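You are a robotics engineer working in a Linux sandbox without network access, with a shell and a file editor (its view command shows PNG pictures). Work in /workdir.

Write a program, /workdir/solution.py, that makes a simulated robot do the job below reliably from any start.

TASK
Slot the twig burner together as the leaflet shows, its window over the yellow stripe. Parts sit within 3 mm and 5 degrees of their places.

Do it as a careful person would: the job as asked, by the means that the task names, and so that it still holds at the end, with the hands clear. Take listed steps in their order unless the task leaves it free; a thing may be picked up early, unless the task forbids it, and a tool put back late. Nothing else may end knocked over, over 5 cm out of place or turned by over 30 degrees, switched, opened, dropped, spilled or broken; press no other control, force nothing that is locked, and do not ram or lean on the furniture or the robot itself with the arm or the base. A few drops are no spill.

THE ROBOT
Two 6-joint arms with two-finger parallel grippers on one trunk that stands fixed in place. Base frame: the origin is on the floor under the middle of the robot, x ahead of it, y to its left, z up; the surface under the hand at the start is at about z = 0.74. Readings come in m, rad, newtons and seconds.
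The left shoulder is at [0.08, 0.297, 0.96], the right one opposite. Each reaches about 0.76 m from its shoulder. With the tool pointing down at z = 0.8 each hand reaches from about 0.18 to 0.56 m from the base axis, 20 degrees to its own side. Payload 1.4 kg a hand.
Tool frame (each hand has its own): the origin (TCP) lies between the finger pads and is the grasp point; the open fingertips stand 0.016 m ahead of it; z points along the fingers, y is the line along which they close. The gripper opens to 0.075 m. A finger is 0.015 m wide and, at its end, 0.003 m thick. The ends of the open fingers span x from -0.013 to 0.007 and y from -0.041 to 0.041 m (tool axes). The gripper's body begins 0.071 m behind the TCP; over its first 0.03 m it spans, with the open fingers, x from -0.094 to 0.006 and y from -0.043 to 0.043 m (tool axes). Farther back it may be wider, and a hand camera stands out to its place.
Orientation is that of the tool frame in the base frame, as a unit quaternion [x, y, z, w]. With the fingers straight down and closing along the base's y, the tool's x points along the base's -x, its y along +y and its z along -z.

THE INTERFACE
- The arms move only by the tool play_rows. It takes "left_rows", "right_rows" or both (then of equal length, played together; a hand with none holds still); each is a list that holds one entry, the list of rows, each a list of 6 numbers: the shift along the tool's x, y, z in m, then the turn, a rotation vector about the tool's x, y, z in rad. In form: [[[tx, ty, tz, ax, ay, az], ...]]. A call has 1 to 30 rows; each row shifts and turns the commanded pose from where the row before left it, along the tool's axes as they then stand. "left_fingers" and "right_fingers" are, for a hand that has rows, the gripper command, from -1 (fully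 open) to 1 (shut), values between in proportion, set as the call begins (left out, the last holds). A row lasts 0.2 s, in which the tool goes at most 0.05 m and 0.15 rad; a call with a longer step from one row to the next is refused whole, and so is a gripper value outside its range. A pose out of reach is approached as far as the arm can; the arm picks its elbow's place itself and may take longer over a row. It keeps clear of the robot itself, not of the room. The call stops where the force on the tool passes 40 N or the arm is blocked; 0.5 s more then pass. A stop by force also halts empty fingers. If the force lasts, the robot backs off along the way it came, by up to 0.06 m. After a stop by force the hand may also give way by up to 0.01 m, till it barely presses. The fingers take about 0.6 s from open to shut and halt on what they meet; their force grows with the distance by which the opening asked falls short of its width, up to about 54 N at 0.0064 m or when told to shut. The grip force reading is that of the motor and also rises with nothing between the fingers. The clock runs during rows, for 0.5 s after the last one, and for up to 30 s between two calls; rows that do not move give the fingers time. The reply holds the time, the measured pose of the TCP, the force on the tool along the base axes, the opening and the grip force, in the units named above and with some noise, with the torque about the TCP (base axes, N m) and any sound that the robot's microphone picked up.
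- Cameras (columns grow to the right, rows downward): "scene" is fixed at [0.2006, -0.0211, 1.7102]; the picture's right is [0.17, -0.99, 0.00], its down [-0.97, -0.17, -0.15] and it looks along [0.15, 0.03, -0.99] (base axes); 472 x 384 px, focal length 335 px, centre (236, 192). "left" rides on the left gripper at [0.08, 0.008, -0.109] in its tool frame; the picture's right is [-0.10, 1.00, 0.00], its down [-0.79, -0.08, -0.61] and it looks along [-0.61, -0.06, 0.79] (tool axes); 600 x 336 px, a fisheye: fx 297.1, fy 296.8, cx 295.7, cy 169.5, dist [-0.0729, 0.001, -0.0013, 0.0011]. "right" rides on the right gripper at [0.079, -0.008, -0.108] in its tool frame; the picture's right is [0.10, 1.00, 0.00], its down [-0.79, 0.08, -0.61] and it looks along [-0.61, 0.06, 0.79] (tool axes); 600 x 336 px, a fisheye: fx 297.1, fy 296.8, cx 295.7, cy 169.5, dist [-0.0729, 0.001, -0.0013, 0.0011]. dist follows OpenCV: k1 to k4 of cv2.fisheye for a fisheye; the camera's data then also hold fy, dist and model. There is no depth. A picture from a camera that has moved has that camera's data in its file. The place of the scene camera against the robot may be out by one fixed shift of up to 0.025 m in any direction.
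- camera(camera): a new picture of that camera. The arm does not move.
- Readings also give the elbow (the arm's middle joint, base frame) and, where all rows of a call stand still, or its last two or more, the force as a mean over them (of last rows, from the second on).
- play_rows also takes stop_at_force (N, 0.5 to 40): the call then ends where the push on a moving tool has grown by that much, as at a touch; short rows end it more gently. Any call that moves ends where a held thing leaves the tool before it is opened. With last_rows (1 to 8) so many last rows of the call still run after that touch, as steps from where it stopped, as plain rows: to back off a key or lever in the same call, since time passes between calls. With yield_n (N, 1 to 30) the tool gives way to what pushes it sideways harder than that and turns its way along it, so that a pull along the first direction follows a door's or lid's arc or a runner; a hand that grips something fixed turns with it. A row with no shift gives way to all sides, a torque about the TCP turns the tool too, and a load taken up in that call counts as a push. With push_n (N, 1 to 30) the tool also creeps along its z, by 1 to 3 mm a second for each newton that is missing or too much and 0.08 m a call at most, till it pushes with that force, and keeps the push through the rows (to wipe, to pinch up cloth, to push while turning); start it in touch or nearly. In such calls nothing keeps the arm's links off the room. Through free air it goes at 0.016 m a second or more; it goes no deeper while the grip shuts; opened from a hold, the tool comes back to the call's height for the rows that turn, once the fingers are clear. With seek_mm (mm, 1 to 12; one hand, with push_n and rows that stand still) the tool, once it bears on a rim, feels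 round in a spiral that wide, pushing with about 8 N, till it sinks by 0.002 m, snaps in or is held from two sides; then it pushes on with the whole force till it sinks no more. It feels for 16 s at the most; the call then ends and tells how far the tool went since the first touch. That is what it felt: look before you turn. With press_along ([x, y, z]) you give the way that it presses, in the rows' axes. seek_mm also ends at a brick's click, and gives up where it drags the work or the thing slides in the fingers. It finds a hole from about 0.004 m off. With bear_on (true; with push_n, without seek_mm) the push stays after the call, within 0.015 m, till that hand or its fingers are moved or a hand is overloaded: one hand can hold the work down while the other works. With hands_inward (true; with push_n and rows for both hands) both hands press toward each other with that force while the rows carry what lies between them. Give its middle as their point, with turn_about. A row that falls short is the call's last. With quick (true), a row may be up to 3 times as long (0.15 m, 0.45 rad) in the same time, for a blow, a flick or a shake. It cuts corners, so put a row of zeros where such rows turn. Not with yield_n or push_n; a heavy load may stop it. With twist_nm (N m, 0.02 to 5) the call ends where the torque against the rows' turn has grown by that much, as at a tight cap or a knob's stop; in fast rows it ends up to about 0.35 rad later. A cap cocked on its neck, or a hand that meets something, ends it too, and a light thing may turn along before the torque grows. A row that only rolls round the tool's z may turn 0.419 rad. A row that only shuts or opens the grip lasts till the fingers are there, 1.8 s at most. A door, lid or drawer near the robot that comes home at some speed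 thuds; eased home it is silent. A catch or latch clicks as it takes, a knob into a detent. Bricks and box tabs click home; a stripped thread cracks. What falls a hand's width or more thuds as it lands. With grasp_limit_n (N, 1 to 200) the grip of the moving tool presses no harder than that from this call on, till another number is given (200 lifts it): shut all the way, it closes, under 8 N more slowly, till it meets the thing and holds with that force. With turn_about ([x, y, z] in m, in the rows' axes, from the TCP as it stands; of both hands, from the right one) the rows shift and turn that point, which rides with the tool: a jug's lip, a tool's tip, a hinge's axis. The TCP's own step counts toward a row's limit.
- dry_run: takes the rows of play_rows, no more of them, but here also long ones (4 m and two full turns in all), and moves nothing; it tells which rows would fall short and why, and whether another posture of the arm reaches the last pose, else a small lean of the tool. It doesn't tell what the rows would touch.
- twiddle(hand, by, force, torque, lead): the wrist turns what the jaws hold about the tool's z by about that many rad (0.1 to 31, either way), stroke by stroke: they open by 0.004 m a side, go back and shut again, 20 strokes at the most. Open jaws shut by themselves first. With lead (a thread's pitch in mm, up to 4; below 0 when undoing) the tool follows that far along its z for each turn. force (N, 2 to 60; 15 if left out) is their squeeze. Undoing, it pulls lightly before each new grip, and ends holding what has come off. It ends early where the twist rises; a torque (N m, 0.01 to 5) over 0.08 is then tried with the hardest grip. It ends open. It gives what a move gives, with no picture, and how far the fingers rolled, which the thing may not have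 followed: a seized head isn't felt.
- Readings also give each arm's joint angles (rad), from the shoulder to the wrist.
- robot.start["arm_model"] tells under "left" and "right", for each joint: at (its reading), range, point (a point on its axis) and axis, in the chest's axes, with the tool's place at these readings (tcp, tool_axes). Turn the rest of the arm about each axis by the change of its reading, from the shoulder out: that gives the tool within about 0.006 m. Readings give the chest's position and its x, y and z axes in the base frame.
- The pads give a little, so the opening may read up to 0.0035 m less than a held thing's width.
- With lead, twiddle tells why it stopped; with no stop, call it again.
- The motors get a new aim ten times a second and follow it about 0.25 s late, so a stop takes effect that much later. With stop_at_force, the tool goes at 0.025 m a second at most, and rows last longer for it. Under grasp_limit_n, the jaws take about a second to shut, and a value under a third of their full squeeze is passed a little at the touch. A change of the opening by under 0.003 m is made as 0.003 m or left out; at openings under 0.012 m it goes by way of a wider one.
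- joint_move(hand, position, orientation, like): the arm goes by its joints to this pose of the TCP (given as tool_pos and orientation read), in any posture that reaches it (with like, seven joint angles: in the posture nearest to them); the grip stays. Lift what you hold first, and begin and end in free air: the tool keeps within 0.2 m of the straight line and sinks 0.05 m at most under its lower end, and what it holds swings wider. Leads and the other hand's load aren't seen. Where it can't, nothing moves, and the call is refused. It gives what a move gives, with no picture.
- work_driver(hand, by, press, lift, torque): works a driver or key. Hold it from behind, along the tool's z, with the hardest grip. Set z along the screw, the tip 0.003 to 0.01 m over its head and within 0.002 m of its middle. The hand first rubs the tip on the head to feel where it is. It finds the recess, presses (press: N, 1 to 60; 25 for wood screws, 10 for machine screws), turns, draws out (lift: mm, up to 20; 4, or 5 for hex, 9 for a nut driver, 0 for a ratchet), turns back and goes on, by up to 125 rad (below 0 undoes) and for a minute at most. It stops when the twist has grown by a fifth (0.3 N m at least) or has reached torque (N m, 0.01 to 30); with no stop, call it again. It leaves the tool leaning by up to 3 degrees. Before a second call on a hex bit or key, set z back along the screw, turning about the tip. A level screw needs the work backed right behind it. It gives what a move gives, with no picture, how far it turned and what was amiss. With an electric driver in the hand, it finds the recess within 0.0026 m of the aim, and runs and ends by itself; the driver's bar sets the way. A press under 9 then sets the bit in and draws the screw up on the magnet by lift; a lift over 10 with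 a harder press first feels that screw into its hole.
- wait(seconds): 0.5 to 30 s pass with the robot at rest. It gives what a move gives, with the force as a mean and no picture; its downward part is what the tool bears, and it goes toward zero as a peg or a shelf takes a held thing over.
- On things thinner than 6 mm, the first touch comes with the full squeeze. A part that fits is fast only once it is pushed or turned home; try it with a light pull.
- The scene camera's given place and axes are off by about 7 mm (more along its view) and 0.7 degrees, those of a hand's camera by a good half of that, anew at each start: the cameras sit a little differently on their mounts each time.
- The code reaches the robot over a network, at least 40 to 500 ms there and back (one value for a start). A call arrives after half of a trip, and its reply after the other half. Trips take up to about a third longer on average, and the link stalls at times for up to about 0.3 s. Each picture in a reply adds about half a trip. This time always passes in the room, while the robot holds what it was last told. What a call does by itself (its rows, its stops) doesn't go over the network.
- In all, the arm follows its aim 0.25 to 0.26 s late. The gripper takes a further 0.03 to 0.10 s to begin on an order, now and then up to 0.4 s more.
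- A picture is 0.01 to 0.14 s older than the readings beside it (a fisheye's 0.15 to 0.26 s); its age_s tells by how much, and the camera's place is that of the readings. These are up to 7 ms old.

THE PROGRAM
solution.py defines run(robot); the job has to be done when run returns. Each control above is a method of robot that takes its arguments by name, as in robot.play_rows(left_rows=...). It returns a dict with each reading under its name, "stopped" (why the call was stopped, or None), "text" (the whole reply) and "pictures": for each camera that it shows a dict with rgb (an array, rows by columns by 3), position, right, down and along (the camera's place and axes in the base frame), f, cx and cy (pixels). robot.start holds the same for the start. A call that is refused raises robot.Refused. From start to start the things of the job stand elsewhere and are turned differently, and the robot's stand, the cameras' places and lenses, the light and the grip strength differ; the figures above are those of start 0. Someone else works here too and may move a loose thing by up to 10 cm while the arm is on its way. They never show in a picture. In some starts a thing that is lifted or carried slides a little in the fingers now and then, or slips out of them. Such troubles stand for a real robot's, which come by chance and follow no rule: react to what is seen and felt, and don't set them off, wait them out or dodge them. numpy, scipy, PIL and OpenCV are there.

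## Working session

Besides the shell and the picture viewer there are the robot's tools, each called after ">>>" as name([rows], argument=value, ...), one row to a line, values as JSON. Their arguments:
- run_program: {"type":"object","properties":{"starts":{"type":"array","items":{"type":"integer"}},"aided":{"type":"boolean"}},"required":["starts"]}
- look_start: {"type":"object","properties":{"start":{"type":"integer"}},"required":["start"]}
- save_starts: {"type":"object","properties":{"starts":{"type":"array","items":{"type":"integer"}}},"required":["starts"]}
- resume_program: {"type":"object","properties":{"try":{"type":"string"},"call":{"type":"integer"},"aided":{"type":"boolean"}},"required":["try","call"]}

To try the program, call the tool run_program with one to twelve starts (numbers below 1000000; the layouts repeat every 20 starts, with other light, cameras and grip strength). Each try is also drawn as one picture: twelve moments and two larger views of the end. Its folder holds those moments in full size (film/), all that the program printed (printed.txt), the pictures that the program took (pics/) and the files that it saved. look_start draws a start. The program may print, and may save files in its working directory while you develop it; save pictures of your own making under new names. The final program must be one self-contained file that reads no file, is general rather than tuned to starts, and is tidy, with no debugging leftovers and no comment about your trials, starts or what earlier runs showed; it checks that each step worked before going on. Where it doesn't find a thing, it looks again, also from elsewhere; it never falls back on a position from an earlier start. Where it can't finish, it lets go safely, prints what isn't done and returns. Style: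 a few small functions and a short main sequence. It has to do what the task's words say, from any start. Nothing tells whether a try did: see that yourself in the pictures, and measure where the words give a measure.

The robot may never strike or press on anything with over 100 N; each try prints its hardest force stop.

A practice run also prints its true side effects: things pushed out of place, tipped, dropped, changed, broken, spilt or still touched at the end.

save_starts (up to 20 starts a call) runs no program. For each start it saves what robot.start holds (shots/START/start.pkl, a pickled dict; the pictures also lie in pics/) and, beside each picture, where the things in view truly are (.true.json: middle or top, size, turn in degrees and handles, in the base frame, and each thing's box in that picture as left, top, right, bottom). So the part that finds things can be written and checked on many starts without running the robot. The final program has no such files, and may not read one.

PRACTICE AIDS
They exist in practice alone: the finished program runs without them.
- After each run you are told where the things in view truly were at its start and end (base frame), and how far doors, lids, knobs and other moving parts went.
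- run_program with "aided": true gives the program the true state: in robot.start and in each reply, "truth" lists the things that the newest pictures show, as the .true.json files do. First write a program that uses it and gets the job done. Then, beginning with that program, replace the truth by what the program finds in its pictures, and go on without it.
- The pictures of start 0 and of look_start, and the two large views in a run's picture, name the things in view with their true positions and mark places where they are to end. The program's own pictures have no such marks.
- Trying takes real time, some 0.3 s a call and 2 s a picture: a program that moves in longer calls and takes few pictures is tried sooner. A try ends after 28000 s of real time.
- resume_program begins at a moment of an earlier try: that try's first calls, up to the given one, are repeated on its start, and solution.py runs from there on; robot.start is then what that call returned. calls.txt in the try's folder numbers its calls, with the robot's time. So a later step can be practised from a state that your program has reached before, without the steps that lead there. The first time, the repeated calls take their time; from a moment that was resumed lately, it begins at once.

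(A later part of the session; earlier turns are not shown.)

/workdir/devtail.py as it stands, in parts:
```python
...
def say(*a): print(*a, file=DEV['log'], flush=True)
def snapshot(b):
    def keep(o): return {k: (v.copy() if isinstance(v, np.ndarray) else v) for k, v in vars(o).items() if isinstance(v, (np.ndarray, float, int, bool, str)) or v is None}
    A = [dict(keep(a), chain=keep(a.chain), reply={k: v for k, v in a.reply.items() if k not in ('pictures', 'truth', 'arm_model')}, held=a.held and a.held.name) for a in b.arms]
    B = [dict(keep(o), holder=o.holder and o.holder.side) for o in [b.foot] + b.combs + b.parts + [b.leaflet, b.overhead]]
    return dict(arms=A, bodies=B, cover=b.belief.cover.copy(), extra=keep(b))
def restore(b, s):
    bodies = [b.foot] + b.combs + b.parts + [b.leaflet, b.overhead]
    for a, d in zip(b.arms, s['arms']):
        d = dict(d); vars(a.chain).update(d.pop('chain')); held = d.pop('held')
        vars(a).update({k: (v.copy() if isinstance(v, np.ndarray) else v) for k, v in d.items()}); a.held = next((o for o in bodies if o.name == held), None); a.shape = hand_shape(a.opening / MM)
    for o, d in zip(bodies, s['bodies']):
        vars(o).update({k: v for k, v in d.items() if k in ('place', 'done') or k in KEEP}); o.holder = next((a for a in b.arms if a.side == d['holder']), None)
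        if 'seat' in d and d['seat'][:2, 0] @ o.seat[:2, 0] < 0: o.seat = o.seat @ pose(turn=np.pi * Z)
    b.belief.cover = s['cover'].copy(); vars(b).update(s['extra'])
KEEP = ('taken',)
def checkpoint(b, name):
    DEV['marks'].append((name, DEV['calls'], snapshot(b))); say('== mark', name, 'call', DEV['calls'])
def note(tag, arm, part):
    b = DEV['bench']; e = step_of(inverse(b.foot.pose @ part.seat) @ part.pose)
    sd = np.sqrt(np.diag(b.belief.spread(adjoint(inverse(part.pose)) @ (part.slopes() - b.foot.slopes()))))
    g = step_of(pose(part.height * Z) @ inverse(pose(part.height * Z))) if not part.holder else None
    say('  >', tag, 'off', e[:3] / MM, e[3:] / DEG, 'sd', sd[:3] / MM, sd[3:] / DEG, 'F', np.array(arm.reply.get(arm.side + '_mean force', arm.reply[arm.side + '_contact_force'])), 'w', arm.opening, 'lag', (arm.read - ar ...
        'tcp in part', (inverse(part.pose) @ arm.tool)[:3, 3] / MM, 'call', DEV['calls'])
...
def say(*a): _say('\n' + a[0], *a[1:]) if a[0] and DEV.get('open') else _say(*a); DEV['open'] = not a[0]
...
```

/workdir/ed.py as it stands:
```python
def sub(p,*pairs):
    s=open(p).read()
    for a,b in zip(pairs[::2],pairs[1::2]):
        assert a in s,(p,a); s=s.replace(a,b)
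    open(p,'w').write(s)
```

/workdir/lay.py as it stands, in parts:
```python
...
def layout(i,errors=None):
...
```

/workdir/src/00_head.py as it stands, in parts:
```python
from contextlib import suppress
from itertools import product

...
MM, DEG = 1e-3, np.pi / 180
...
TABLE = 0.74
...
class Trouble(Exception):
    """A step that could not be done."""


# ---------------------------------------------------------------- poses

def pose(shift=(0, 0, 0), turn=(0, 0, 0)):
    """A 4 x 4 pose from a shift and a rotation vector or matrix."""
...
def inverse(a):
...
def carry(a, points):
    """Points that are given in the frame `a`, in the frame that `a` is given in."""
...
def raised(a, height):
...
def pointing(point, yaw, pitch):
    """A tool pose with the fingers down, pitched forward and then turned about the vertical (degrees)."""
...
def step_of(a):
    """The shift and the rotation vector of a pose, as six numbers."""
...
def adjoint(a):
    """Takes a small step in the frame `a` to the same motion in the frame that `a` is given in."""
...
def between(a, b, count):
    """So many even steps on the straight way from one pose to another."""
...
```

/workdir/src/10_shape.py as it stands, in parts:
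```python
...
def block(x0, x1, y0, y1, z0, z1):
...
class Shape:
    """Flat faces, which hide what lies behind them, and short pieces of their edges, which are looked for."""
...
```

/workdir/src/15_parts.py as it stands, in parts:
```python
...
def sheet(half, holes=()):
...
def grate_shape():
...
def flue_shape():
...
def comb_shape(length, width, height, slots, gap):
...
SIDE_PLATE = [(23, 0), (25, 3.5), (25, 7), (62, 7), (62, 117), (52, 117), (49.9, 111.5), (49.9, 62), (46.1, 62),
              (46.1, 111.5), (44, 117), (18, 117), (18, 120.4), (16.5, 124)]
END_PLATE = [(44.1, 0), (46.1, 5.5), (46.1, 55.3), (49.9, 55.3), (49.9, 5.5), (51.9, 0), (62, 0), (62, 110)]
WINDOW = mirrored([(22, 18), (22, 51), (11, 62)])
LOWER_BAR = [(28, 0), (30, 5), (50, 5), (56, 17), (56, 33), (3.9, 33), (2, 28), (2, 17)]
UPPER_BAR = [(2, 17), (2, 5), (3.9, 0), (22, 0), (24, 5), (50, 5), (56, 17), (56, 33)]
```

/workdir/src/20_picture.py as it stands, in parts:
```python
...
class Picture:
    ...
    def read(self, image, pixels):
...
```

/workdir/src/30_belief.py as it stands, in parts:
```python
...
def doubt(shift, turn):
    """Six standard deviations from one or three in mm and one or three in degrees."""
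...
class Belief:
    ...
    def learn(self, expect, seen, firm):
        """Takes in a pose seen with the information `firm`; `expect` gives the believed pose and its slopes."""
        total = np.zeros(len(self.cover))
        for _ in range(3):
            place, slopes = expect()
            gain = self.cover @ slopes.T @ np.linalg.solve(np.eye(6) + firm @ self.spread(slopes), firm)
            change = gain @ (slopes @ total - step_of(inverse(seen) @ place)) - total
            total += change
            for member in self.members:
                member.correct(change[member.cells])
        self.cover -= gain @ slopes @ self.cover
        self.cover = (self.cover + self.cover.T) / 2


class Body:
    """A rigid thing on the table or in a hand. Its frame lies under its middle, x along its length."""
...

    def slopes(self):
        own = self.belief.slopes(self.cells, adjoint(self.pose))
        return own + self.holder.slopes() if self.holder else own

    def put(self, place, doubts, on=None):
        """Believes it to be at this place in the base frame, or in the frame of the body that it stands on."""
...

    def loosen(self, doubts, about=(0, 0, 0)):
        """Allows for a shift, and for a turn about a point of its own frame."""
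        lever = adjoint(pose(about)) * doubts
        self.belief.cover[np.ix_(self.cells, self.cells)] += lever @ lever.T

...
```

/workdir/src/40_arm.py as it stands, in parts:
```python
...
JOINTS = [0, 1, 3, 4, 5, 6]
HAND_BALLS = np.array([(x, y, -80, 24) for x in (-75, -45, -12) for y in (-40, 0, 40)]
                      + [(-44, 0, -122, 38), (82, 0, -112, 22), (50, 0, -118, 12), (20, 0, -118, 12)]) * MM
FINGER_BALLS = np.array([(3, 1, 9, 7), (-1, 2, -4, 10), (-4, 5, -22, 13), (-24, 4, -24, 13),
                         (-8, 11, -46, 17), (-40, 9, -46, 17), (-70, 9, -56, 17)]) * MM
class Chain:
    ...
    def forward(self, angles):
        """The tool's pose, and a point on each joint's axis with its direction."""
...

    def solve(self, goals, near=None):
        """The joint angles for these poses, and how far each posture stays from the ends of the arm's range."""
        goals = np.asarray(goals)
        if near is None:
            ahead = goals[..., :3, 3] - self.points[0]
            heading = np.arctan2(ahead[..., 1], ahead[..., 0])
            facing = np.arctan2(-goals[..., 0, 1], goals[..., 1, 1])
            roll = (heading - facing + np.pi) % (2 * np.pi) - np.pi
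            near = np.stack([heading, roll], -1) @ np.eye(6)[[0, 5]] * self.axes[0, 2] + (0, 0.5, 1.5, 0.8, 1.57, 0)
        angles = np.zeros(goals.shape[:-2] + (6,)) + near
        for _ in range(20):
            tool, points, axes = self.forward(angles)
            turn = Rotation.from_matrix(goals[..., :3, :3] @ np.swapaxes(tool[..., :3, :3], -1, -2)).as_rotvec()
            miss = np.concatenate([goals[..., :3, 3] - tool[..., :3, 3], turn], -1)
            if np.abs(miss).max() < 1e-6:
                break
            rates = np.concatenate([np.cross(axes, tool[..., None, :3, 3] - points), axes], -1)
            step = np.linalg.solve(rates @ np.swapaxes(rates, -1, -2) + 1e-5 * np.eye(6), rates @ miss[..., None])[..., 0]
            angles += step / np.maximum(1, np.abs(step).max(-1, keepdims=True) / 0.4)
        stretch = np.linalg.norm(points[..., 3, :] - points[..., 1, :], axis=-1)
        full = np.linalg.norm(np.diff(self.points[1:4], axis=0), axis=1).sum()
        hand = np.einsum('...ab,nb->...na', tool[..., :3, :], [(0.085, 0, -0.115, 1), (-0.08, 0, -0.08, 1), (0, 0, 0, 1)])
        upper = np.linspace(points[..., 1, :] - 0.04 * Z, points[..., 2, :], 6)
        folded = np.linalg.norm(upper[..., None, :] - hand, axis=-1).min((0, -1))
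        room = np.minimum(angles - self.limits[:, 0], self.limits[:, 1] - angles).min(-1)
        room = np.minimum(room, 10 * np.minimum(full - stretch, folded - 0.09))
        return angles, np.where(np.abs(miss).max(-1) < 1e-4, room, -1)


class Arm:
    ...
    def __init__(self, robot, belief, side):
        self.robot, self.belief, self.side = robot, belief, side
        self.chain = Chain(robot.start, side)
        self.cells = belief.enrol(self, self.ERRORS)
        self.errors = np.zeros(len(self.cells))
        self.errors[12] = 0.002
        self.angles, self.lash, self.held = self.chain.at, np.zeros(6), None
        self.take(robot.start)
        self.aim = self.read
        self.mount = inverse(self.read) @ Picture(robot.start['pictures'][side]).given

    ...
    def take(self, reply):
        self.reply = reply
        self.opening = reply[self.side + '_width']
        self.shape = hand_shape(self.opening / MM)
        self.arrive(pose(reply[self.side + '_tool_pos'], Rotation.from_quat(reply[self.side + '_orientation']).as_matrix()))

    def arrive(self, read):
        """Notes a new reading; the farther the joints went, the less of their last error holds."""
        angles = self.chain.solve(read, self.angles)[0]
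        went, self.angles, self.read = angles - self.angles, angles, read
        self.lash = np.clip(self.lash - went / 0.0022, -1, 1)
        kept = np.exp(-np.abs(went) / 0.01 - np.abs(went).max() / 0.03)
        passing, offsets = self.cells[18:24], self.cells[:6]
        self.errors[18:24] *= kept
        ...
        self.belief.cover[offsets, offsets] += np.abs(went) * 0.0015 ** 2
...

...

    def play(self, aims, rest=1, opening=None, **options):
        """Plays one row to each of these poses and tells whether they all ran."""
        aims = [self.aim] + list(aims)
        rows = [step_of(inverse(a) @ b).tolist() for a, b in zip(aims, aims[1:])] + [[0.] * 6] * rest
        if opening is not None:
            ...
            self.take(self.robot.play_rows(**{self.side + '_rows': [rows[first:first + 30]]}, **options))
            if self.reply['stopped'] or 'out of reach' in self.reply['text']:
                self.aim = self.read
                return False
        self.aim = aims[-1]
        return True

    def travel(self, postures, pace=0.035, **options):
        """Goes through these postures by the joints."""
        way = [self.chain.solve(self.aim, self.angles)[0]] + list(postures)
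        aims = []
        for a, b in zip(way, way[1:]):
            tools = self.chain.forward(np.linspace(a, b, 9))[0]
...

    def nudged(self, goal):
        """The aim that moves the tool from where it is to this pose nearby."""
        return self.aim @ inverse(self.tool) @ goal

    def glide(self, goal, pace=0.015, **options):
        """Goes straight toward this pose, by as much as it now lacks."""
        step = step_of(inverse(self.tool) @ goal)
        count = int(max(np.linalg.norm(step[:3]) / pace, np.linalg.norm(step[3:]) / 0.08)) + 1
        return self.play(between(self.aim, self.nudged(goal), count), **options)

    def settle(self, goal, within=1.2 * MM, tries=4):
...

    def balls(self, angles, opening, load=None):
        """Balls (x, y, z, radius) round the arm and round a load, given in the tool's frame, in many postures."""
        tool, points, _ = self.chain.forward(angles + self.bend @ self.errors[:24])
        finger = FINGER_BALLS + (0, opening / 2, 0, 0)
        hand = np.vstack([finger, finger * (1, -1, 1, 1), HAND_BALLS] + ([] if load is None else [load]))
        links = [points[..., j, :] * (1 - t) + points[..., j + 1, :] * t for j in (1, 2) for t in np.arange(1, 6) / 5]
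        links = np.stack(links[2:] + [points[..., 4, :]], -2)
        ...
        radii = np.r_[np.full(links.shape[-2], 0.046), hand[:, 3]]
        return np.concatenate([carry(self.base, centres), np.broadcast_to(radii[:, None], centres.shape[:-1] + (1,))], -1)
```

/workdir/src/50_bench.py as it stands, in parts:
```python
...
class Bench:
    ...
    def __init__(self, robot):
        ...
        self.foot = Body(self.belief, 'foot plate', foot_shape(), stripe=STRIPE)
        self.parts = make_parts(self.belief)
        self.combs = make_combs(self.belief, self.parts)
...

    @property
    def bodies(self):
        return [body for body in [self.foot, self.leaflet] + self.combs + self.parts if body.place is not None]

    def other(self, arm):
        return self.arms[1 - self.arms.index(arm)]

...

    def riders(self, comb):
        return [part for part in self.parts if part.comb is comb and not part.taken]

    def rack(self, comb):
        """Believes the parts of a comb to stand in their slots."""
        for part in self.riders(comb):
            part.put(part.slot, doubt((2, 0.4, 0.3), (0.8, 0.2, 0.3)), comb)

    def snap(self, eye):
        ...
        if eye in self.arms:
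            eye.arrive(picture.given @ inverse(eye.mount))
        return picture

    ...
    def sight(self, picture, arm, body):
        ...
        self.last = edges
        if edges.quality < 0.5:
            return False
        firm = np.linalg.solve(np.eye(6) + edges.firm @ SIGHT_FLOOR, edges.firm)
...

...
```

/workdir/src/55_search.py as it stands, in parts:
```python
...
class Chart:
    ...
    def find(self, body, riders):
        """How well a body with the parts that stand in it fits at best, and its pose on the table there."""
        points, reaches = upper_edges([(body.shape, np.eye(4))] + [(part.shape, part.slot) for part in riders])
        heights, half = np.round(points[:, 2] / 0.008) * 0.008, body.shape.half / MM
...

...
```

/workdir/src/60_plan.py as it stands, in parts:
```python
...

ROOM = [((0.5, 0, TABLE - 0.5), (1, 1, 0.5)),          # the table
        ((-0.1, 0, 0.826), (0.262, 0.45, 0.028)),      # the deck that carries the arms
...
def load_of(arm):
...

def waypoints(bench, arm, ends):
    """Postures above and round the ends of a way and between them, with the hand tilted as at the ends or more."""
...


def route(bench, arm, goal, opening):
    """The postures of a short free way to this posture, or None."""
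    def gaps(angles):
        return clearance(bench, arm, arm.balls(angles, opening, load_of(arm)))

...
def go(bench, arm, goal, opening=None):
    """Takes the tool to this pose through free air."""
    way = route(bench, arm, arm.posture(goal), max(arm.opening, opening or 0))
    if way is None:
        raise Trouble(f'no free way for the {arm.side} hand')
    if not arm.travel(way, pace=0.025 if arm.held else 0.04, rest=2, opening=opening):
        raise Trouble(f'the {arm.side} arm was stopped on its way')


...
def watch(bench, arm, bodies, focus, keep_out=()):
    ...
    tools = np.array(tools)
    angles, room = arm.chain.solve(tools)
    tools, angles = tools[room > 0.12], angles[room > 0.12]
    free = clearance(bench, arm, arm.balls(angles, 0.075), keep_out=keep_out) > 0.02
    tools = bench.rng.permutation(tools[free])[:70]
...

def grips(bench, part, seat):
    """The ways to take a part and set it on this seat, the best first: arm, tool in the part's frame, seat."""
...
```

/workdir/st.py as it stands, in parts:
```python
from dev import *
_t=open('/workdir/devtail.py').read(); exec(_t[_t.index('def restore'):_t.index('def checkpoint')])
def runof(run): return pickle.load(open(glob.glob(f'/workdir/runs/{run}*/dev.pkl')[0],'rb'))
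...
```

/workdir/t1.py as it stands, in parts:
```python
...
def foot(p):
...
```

```bash
cd /workdir && cp -r src src_026 && cat > e1.py <<'E'
from ed import sub
sub('src/00_head.py',
'from contextlib import suppress\n','from collections import namedtuple\nfrom contextlib import suppress\n',
'''    """A step that could not be done."""
''','''    """A step that could not be done."""


class Slip(Exception):
    """The held part has left the fingers."""
''')
sub('src/30_belief.py',
'''    def loosen(self, doubts, about=(0, 0, 0)):
        """Allows for a shift, and for a turn about a point of its own frame."""
        lever = adjoint(pose(about)) * doubts''',
'''    def loosen(self, doubts, frame=np.eye(4)):
        """Allows for shifts and turns along the axes of a frame that is given in its own."""
        lever = adjoint(frame) * doubts''')
sub('src/40_arm.py',
'''    def solve(self, goals, near=None):
        """The joint angles for these poses, and how far each posture stays from the ends of the arm's range."""''',
'''    def solve(self, goals, near=None, bent=0):
        """The joint angles for these poses, less `bent`, and how far each posture stays from the ends of the range."""''',
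'''        room = np.minimum(angles - self.limits[:, 0]''','''        angles = angles - bent
        room = np.minimum(angles - self.limits[:, 0]''',
'''        self.angles, self.lash, self.held = self.chain.at, np.zeros(6), None''',
'''        self.angles, self.lash, self.held, self.grasp = self.chain.at, np.zeros(6), None, 0''',
'''        self.arrive(pose(reply[self.side + '_tool_pos'], Rotation.from_quat(reply[self.side + '_orientation']).as_matrix()))

    def arrive(self, read):''','''        turn = Rotation.from_quat(reply[self.side + '_orientation']).as_matrix()
        self.arrive(pose(reply[self.side + '_tool_pos'], turn), np.array(reply[self.side + '_joint angles'])[JOINTS])

    def arrive(self, read, near):''',
'angles = self.chain.solve(read, self.angles)[0]\n        went','angles = self.chain.solve(read, near)[0]\n        went',
'''    def play(self, aims, rest=1, opening=None, **options):
        """Plays one row to each of these poses and tells whether they all ran."""
        aims = [self.aim] + list(aims)
''','''    def postures(self, goals):
        """The same for many poses, more roughly, with the room that the joints have left."""
        return self.chain.solve(inverse(self.base) @ goals, bent=self.bend @ self.errors[:24])

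    def play(self, aims, rest=1, opening=None, **options):
        """Plays one row to each of these poses and tells whether they all ran."""
        aims, lag = [self.aim] + list(aims), self.aim @ inverse(self.read)
''',
'''            if self.reply['stopped'] or 'out of reach' in self.reply['text']:
                self.aim = self.read
                return False
        self.aim = aims[-1]
        return True
''','''            stopped, short = self.reply['stopped'], 'out of reach' in self.reply['text']
            self.aim = self.read if stopped else lag @ self.read if short else aims[-1]
            if self.held and self.opening < self.grasp - 1.5 * MM:
                raise Slip
            if stopped or short:
                return False
        return True

    def sweep(self, aims, pace, turn=0.08, **options):
        """Takes the aim straight to each of these poses in turn."""
        way = [self.aim]
        for aim in aims:
            step = step_of(inverse(way[-1]) @ aim)
            way += between(way[-1], aim, int(max(np.linalg.norm(step[:3]) / pace, np.linalg.norm(step[3:]) / turn)) + 1)
        return self.play(way[1:], **options)
''',
'''        way = [self.chain.solve(self.aim, self.angles)[0]] + list(postures)
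        aims = []
''','''        way, aims = [self.chain.solve(self.aim, self.angles)[0]] + list(postures), []
        if not self.held and np.abs(way[0] - self.angles).max() > 0.05:
            way[0], self.aim = self.angles, self.read
''',
'''    def nudged(self, goal):
        """The aim that moves the tool from where it is to this pose nearby."""
        return self.aim @ inverse(self.tool) @ goal

''','',
'''        step = step_of(inverse(self.tool) @ goal)
        count = int(max(np.linalg.norm(step[:3]) / pace, np.linalg.norm(step[3:]) / 0.08)) + 1
        return self.play(between(self.aim, self.nudged(goal), count), **options)
''','''        angles = self.chain.solve(self.aim @ inverse(self.tool) @ goal, self.angles)[0]
        return self.sweep([self.chain.forward(np.clip(angles, *(self.chain.limits + (0.01, -0.01)).T))[0]], pace, **options)
''',
'''    def balls(self, angles, opening, load=None):
        """Balls (x, y, z, radius) round the arm and round a load, given in the tool's frame, in many postures."""
        tool, points, _ = self.chain.forward(angles + self.bend @ self.errors[:24])
        finger = FINGER_BALLS + (0, opening / 2, 0, 0)
        hand = np.vstack([finger, finger * (1, -1, 1, 1), HAND_BALLS] + ([] if load is None else [load]))
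''','''    def balls(self, angles, opening, truly=True):
        """Balls (x, y, z, radius) round the arm, the hand, its fingers and its load, in many postures:
        where they truly are, or where the robot takes them to be."""
        tool, points, _ = self.chain.forward(angles + truly * self.bend @ self.errors[:24])
        finger = FINGER_BALLS + (0, opening / 2, 0, 0)
        hand = np.vstack([HAND_BALLS, finger, finger * (1, -1, 1, 1)] + ([self.held.balls()] if self.held and truly else []))
''',
'''        return np.concatenate([carry(self.base, centres), np''','''        centres = carry(self.base, centres) if truly else centres
        return np.concatenate([centres, np''')
sub('src/50_bench.py',
'eye.arrive(picture.given @ inverse(eye.mount))','eye.arrive(picture.given @ inverse(eye.mount), eye.angles)',
'''    def riders(self, comb):
        return [part for part in self.parts if part.comb is comb and not part.taken]

    def rack(self, comb):
        """Believes the parts of a comb to stand in their slots."""
        for part in self.riders(comb):
            part.put(part.slot, doubt((2, 0.4, 0.3), (0.8, 0.2, 0.3)), comb)
''','''    def riders(self, base):
        return [part for part in self.parts if part.berth and part.berth.base is base]

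    def rack(self, base):
        """Believes the parts that stand in a comb or on the foot plate to be at their places in it."""
        for part in self.riders(base):
            part.put(part.berth.place, doubt((2 if base.wooden else 0.5, 0.4, 0.3), (0.8, 0.2, 0.3)), base)

    def jog(self, thing, shift):
        """Allows for a thing having slid on the table by about so many mm."""
        thing.loosen(doubt((shift, shift, 0), (0, 0, shift * 0.7)))
        self.rack(thing)
''',
'self.parts = make_parts(self.belief)','self.parts = make_parts(self.belief, self.foot)',
'''        if edges.quality < 0.5:
            return False''','''        if edges.quality < 0.5:
            return False if len(edges.index) > 30 else None''')
sub('src/55_search.py','(part.shape, part.slot)','(part.shape, part.berth.place)')
E
PYTHONPATH=. python3 e1.py
cat > src/35_part.py <<'E'


Berth = namedtuple('Berth', 'base place entry')  # a place in the frame of a body, and the way from its rim down to it


class Part(Body):
    """A part of the burner. It waits in its `slot`, if it has one, and belongs on its `seat`; `berth` is the one
    of the two where it now stands."""

    def __init__(self, belief, name, shape, seat, hold, spans, weight, corner=(0, 0), shifts=(0,), leans=(0,)):
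        """In mm: `hold` is how far the fingertips reach below its top, `spans` its width between them at each
        yaw of the hand and `corner` the point that goes in first."""
        super().__init__(belief, name, shape)
        self.seat, self.hold, self.spans, self.weight = seat, hold * MM, spans, weight
        self.corner, self.shifts, self.leans = np.r_[corner, 0] * MM, shifts, leans
        self.height, self.slot, self.berth, self.barred = 2 * shape.half[2], None, None, []

    @property
    def done(self):
        return self.berth is self.seat

    def grip(self, yaw, pitch, shift):
        """The tool's pose in the part's frame."""
        tips = 7.3 * MM * np.sin(pitch * DEG) + 14 * MM * np.cos(pitch * DEG)
        level = self.height - self.hold + tips
        return pose(turn=yaw * DEG * Z) @ pointing(((shift - 4 * np.sin(pitch * DEG)) * MM, 0, level), 0, pitch)

    def leaning(self, lean):
        """A turn about the part's length, between the fingers."""
        pivot = (self.height - self.hold / 2) * Z
        return pose(pivot, lean * DEG * X) @ pose(-pivot)

    def balls(self):
        """Balls that fill the part, in the frame that its place is given in."""
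        radius = np.clip(self.shape.half.min() * 1.3, 10 * MM, 14 * MM)
        inner = np.maximum(self.shape.half - radius * 0.6, 0)
        spots = np.stack(np.meshgrid(*[np.linspace(-h, h, int(h / 0.013) + 1 + (h > 0)) for h in inner]), -1).reshape(-1, 3)
        return np.c_[carry(self.place, spots + self.shape.middle), np.full(len(spots), radius)]


def make_parts(belief, foot):
    """The parts in the leaflet's order."""
    def make(name, shape, seat, *args, **more):
        x, y, z, yaw, entry = seat
        return Part(belief, name, shape, Berth(foot, pose(np.array([x, y, z]) * MM, yaw * DEG * Z), entry * MM), *args, **more)

    liner, side = Shape(block(-41, 41, -6.5, 6.5, 0, 114)), sheet(SIDE_PLATE)
    return [make('fire grate', grate_shape(), (0, 0, 4, 0, 8), 13, [52], 2, (41, 26), (0, 15, -15), (0, 11, -11)),
            make('left liner', liner, (0, 36.2, 4, 0, 8), 24, [13], 2, (41, 6.5)),
            make('right liner', liner, (0, -36.2, 4, 0, 8), 24, [13], 2, (41, 6.5)),
            make('right side plate', side, (0, -48, 5, 0, 7), 7, [3], 3.2, (23, 1.5)),
            make('left side plate', side, (0, 48, 5, 0, 7), 7, [3], 3.2, (23, 1.5)),
            make('plain plate', sheet(END_PLATE), (48, 0, 12, 90, 110), 16, [3], 3),
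            make('window plate', sheet(END_PLATE, [WINDOW]), (-48, 0, 12, 90, 110), 16, [3], 3),
            make('flue top', flue_shape(), (0, 0, 122, 0, 7), 12, [55.4, 67.8], 3),
            make('lower pot bar', sheet(LOWER_BAR), (0, 0, 129, 0, 13), 14, [3], 0.7, shifts=(0, 20, 35, -20, -35)),
            make('upper pot bar', sheet(UPPER_BAR), (0, 0, 129, 90, 33), 14, [3], 0.7, shifts=(20, 35, -30, -40))]


def make_combs(belief, parts):
    """The combs, each with the y of the slot in which a part stands."""
    combs = []
    for name, size, gap, slots in (('liner comb', (90, 100, 24), 14.5, {1: 26, 2: -26}),
                                   ('plate comb', (130, 135, 32), 4.5, {3: 54, 4: 18, 5: -18, 6: -54}),
                                   ('bar comb', (70, 75, 18), 4.5, {8: 20, 9: -20})):
        combs.append(Body(belief, name, comb_shape(*size, slots.values(), gap), wooden=True))
        for index, y in slots.items():
            parts[index].berth = parts[index].slot = Berth(combs[-1], pose((0, y * MM, 6 * MM)), (size[2] - 6) * MM)
    return combs
E
python3 - <<'E'
s=open('/workdir/src/60_plan.py').read()
a=s.index('ROOM = ['); b=s.index('def waypoints')
s=s[:a]+'''TOP = ((0.5, 0, TABLE - 0.5), (1, 1, 0.5))
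TRUNK = [((-0.1, 0, 0.826), (0.262, 0.45, 0.028)), ((0, 0, 1), (0.07, 0.07, 1))]  # the deck and the mast
UNSEEN = ((0.5, 0, TABLE), (0.33, 0.5, 0.16))  # where things may stand that have not been found

Grip = namedtuple('Grip', 'arm hold leaning span flip')


def box_gap(balls, boxes):
    """How far each set of balls stays from these boxes, each given by its pose and its half sizes."""
    gap = np.full(balls.shape[:-1], 1.)
    for place, half in boxes:
        out = np.abs(carry(inverse(place), balls[..., :3])) - half
        gap = np.minimum(gap, np.linalg.norm(np.maximum(out, 0), axis=-1) + np.minimum(out.max(-1), 0))
    return (gap - balls[..., 3]).min(-1)


def clearance(bench, arm, angles, opening, skip=(), keep_out=(), fingers=True):
    """How far the arm stays in each posture from the table, the things on it, the trunk and the other arm."""
    balls, other = arm.balls(angles, opening), bench.other(arm)
    trunk = [(pose(middle), half) for middle, half in TRUNK]
    boxes = [(pose(middle), half) for middle, half in [TOP] + [UNSEEN] * bench.wary]
    boxes += [body.box for body in bench.bodies if body.holder is not arm and body not in skip]
    gaps = [box_gap(balls if fingers else balls[..., :9 + len(HAND_BALLS), :], boxes), box_gap(balls, trunk),
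            box_gap(arm.balls(angles, opening, truly=False), trunk) - 0.008]
    for ball in [] if other in skip else np.vstack([other.balls(other.angles, other.opening), *keep_out]):
        gaps.append((np.linalg.norm(balls[..., :3] - ball[:3], axis=-1) - balls[..., 3]).min(-1) - ball[3] - 0.018)
    return np.min(gaps, 0)


'''+s[b:]
a=s.index('def grips')
s=s[:a]+'''def headroom(bench, part):
    """How far a part has to rise to be clear of what it stands in."""
    points = carry(part.pose, part.shape.point)
    balls = np.c_[points, np.full(len(points), MM)]
    tops = [carry(body.pose, body.shape.a)[:, 2].max() for body in bench.bodies
            if body is not part and box_gap(balls, [body.box]) < 0]
    return max(tops, default=TABLE + 0.012) - points[:, 2].min() + 0.018


def strain(bench, arm, part, tools, lift):
    """A cost for holding the part at each of these tool poses and so much higher; infinite where it cannot be done."""
    angles, room = arm.postures(np.concatenate([tools, raised(tools, lift)]))
    opening = min(max(part.spans) * MM + 0.02, 0.075)
    gap = clearance(bench, arm, angles, opening, [part, bench.other(arm)], fingers=False)
    for posture in part.barred:
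        room[np.abs(angles - posture).max(1) < 0.12] = 0
    room, gap = room.reshape(2, -1).min(0), gap.reshape(2, -1).min(0)
    return np.where((room > 0.03) & (gap > 0.003), 6 * np.maximum(0.25 - room, 0) + 60 * np.maximum(0.02 - gap, 0), np.inf)


def best_grip(bench, part, berth):
    """The best way to take a part and set it on this berth, or None."""
    options = list(product(range(0, 360, 180 // len(part.spans)), range(-25, 61, 5), part.shifts))
    holds = np.array([part.grip(*option) for option in options])
    base = np.array([abs(pitch - 15) / 30 + (yaw % 180) / 120 + abs(shift) / 60 for yaw, pitch, shift in options])
    best = (np.inf, None)
    for arm in bench.arms:
        picks = {lean: strain(bench, arm, part, part.pose @ part.leaning(lean) @ holds, headroom(bench, part)) + abs(lean) / 20
                 for lean in part.leans}
        seats = {flip: strain(bench, arm, part, berth.base.pose @ berth.place @ pose(turn=flip * DEG * Z) @ holds, berth.entry + 0.02)
                 for flip in (0, 180)}
        for lean, flip in product(picks, seats):
            cost = base + picks[lean] + seats[flip]
            index = cost.argmin()
            if cost[index] < best[0]:
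                span = part.spans[options[index][0] % 180 // 90] * MM
                best = cost[index], Grip(arm, holds[index], part.leaning(lean), span, pose(turn=flip * DEG * Z))
                chosen = options[index] + (lean, round(float(picks[lean][index]), 1), round(float(seats[flip][index]), 1))
    if best[1]: say('  grip', best[1].arm.side, chosen)
    return best[1]
'''
open('/workdir/src/60_plan.py','w').write(s)
E
cat > e1.py <<'E'
from ed import sub
sub('src/60_plan.py',
'clearance(bench, arm, arm.balls(angles, opening, load_of(arm)))','clearance(bench, arm, angles, opening)',
'''    way = route(bench, arm, arm.posture(goal), max(arm.opening, opening or 0))
    if way is None:
        raise Trouble(f'no free way for the {arm.side} hand')
    if not arm.travel(way, pace=0.025 if arm.held else 0.04, rest=2, opening=opening):
        raise Trouble(f'the {arm.side} arm was stopped on its way')
''','''    for _ in range(3):
        way = route(bench, arm, arm.posture(goal), max(arm.opening, opening or 0))
        if way is None:
            continue
        if arm.travel(way, pace=0.025 if arm.held else 0.04, rest=2, opening=opening):
            return
        if np.linalg.norm(step_of(inverse(arm.tool) @ goal) * (1, 1, 1, 0.1, 0.1, 0.1)) < 0.02:
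            return
    raise Trouble(f'the {arm.side} hand finds no free way')
''',
'angles, room = arm.chain.solve(tools)\n    tools, angles','angles, room = arm.postures(tools)\n    tools, angles',
'clearance(bench, arm, arm.balls(angles, 0.075), keep_out=keep_out)','clearance(bench, arm, angles, 0.075, keep_out=keep_out)')
sub('src/30_belief.py','''    def slopes(self):
        own''','''    @property
    def box(self):
        return self.pose @ pose(self.shape.middle), self.shape.half

    def slopes(self):
        own''')
sub('devtail.py',"if k in ('place', 'done') or k in KEEP}","if k == 'place'}",
"        if 'seat' in d and d['seat'][:2, 0] @ o.seat[:2, 0] < 0: o.seat = o.seat @ pose(turn=np.pi * Z)\n",
"        if isinstance(o, Part): o.berth = getattr(o, d['at']) if d.get('at') else None if 'at' in d or d['taken'] and not d['done'] else o.seat if d['done'] else o.slot\n",
"holder=o.holder and o.holder.side) for","holder=o.holder and o.holder.side, at=None if not getattr(o, 'berth', None) else 'seat' if o.done else 'slot') for",
"KEEP = ('taken',)\n","",
"e = step_of(inverse(b.foot.pose @ part.seat) @ part.pose)","e = step_of(inverse(facing(part, part.seat)) @ part.pose)")
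sub('st.py',"_t.index('def checkpoint')]","_t.index('def checkpoint')]")
E
PYTHONPATH=. python3 e1.py
cat > lay_t.py <<'E'
import dev, lay, sys
from lay import *
L=[]
dev.say=lambda *a: L.append(a)
for i in range(20):
    b=layout(i); out=[]
    for p in b.parts:
        g=best_grip(b,p,p.seat)
        out.append((g.arm.side[0]+'%d/%d/%d/%d %.1f %.1f'%L[-1][2] if g else '--').ljust(23))
        p.place=b.foot.pose@p.seat.place; p.berth=p.seat
    print(str(i).ljust(2),''.join(out[k] for k in (0,1,3,5,6,7,8,9)))
E
python3 lay_t.py
```

```text
0  r0/15/0/11 1.1 0.0     r0/25/0/0 0.0 0.0      l0/15/0/0 0.0 0.0      l0/25/0/0 0.0 0.0      l0/15/0/0 0.0 0.0      r180/20/0/0 0.0 0.0    l0/0/20/0 0.9 0.4      l0/0/-30/0 0.8 0.2     
1  l180/-10/0/0 0.0 0.0   l0/25/0/0 0.0 0.0      l0/15/0/0 0.0 0.0      l0/25/0/0 0.0 0.2      l0/15/0/0 0.0 0.0      l180/15/0/0 0.0 0.0    l0/5/35/0 0.2 0.0      l0/5/20/0 0.3 0.1      
2  l0/0/0/0 0.0 0.0       r0/20/0/0 0.0 0.0      l0/15/0/0 0.0 0.0      l0/40/0/0 0.0 0.2      l0/20/0/0 0.0 0.0      r0/15/0/0 0.0 0.0      l0/15/0/0 0.0 0.0      l0/20/20/0 0.0 0.1     
3  r0/15/0/0 0.0 0.0      r0/25/0/0 0.0 0.0      l0/35/0/0 0.0 0.0      r0/55/0/0 0.0 0.0      l0/30/0/0 0.0 0.0      r0/15/0/0 0.0 0.0      r0/20/0/0 0.0 0.0      r0/30/20/0 0.0 0.0     
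4  r0/15/0/0 0.0 0.0      r0/15/0/0 0.0 0.0      l0/15/0/0 0.0 0.0      l0/30/0/0 0.0 0.0      l0/15/0/0 0.0 0.0      r270/15/0/0 0.0 0.0    l0/15/20/0 0.0 0.0     l0/15/20/0 0.0 0.0     
5  l180/15/0/0 0.0 0.0    l0/35/0/0 0.0 0.0      l0/15/0/0 0.0 0.0      l0/30/0/0 0.0 0.0      l0/15/0/0 0.0 0.0      l180/15/0/0 0.0 0.0    l0/15/0/0 0.0 0.0      l0/15/20/0 0.0 0.0     
6  r0/15/0/0 0.0 0.0      r0/25/0/0 0.0 0.0      l0/15/0/0 0.0 0.1      l0/40/0/0 0.0 0.0      l0/20/0/0 0.1 0.0      r0/20/0/0 0.0 0.0      l0/15/0/0 0.0 0.0      l0/25/20/0 0.2 0.0     
7  l0/20/0/0 0.0 0.0      r0/35/0/0 0.0 0.0      l0/25/0/0 0.0 0.0      l0/55/0/0 0.0 0.6      l0/25/0/0 0.0 0.0      r0/30/0/0 0.0 0.0      l0/20/0/0 0.0 0.0      l0/35/-40/0 0.0 0.0    
8  l0/15/0/0 0.0 0.0      r0/35/0/0 0.0 0.1      l0/15/0/0 0.0 0.0      l0/40/0/0 0.0 0.0      l0/20/0/0 0.0 0.1      r0/30/0/0 0.0 0.0      l0/15/0/0 0.0 0.0      l0/20/20/0 0.0 0.0     
9  r0/15/0/0 0.0 0.0      r0/25/0/0 0.0 0.0      l0/15/0/0 0.0 0.0      l0/35/0/0 0.0 0.2      l0/20/0/0 0.0 0.0      r0/20/0/0 0.0 0.0      l0/15/20/0 0.5 0.0     l0/20/35/0 0.8 0.0     
10 r0/30/0/11 0.6 0.0     r0/45/0/0 0.0 0.0      l0/20/0/0 0.0 0.0      l0/45/0/0 0.0 1.8      l0/30/0/0 0.0 0.0      r0/40/0/0 0.0 0.0      l0/15/0/0 0.0 0.0      l0/30/20/0 0.0 0.0     
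11 r180/20/0/0 0.0 0.0    r0/35/0/0 0.0 0.0      l0/15/0/0 0.0 0.0      l0/35/0/0 0.0 0.0      l0/20/0/0 0.0 0.0      l0/10/0/0 0.0 0.0      l0/15/20/0 0.0 0.0     l0/15/20/0 0.0 0.1     
12 r180/15/0/0 0.4 0.0    r0/30/0/0 0.0 0.0      l0/15/0/0 0.0 0.0      l0/35/0/0 0.0 0.0      l0/15/0/0 0.0 0.0      l0/15/0/0 0.0 0.0      l0/15/0/0 0.2 0.0      l0/35/20/0 0.9 0.0     
13 l0/15/0/0 0.0 0.0      l0/55/0/0 0.1 0.0      l0/15/0/0 0.0 0.0      l0/45/0/0 0.0 2.1      l0/30/0/0 0.0 0.0      r0/45/0/0 0.0 0.6      l0/15/0/0 0.0 0.0      l0/30/20/0 0.0 0.0     
14 l0/35/-15/0 0.4 0.0    r0/15/0/0 0.0 0.0      l0/15/0/0 0.0 0.0      l0/30/0/0 0.0 0.0      l0/15/0/0 0.0 0.0      r180/15/0/0 0.0 0.0    l0/10/35/0 0.3 0.1     r180/10/-30/0 1.3 0.1  
15 l180/-10/15/0 0.5 0.0  r0/15/0/0 0.0 0.0      l0/15/0/0 0.0 0.0      l0/30/0/0 0.0 0.0      l0/15/0/0 0.0 0.0      r0/15/0/0 0.0 0.0      l0/15/35/0 0.1 0.0     l0/15/35/0 0.0 0.0     
16 l0/15/0/0 0.0 0.0      r0/30/0/0 0.0 0.0      l0/25/0/0 0.0 0.1      l0/60/0/0 0.0 0.8      l0/30/0/0 0.0 0.0      r180/30/0/0 0.0 0.0    l0/25/0/0 0.0 0.0      l0/30/-30/0 0.0 0.0    
17 r180/15/0/0 0.0 0.0    r0/20/0/0 0.1 0.0      l0/15/0/0 0.0 0.0      l0/40/0/0 0.0 0.2      l0/20/0/0 0.0 0.0      r180/15/0/0 0.0 0.1    l0/15/0/0 0.0 0.0      l0/20/20/0 0.0 0.1     
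18 r0/20/0/0 0.1 0.0      r0/35/0/0 0.0 0.0      l0/15/0/0 0.0 0.0      l0/35/0/0 0.0 0.2      l0/20/0/0 0.0 0.0      l0/15/0/0 0.0 0.0      l0/15/0/0 0.0 0.0      l0/35/20/0 0.3 0.0     
19 l180/0/0/0 0.0 0.0     r0/25/0/0 0.0 0.0      l0/15/0/0 0.0 0.0      l0/40/0/0 0.0 0.0      l0/20/0/0 0.0 0.0      r0/15/0/0 0.0 0.1      l0/15/0/0 0.0 0.0      l0/20/20/0 0.5 0.1     
```

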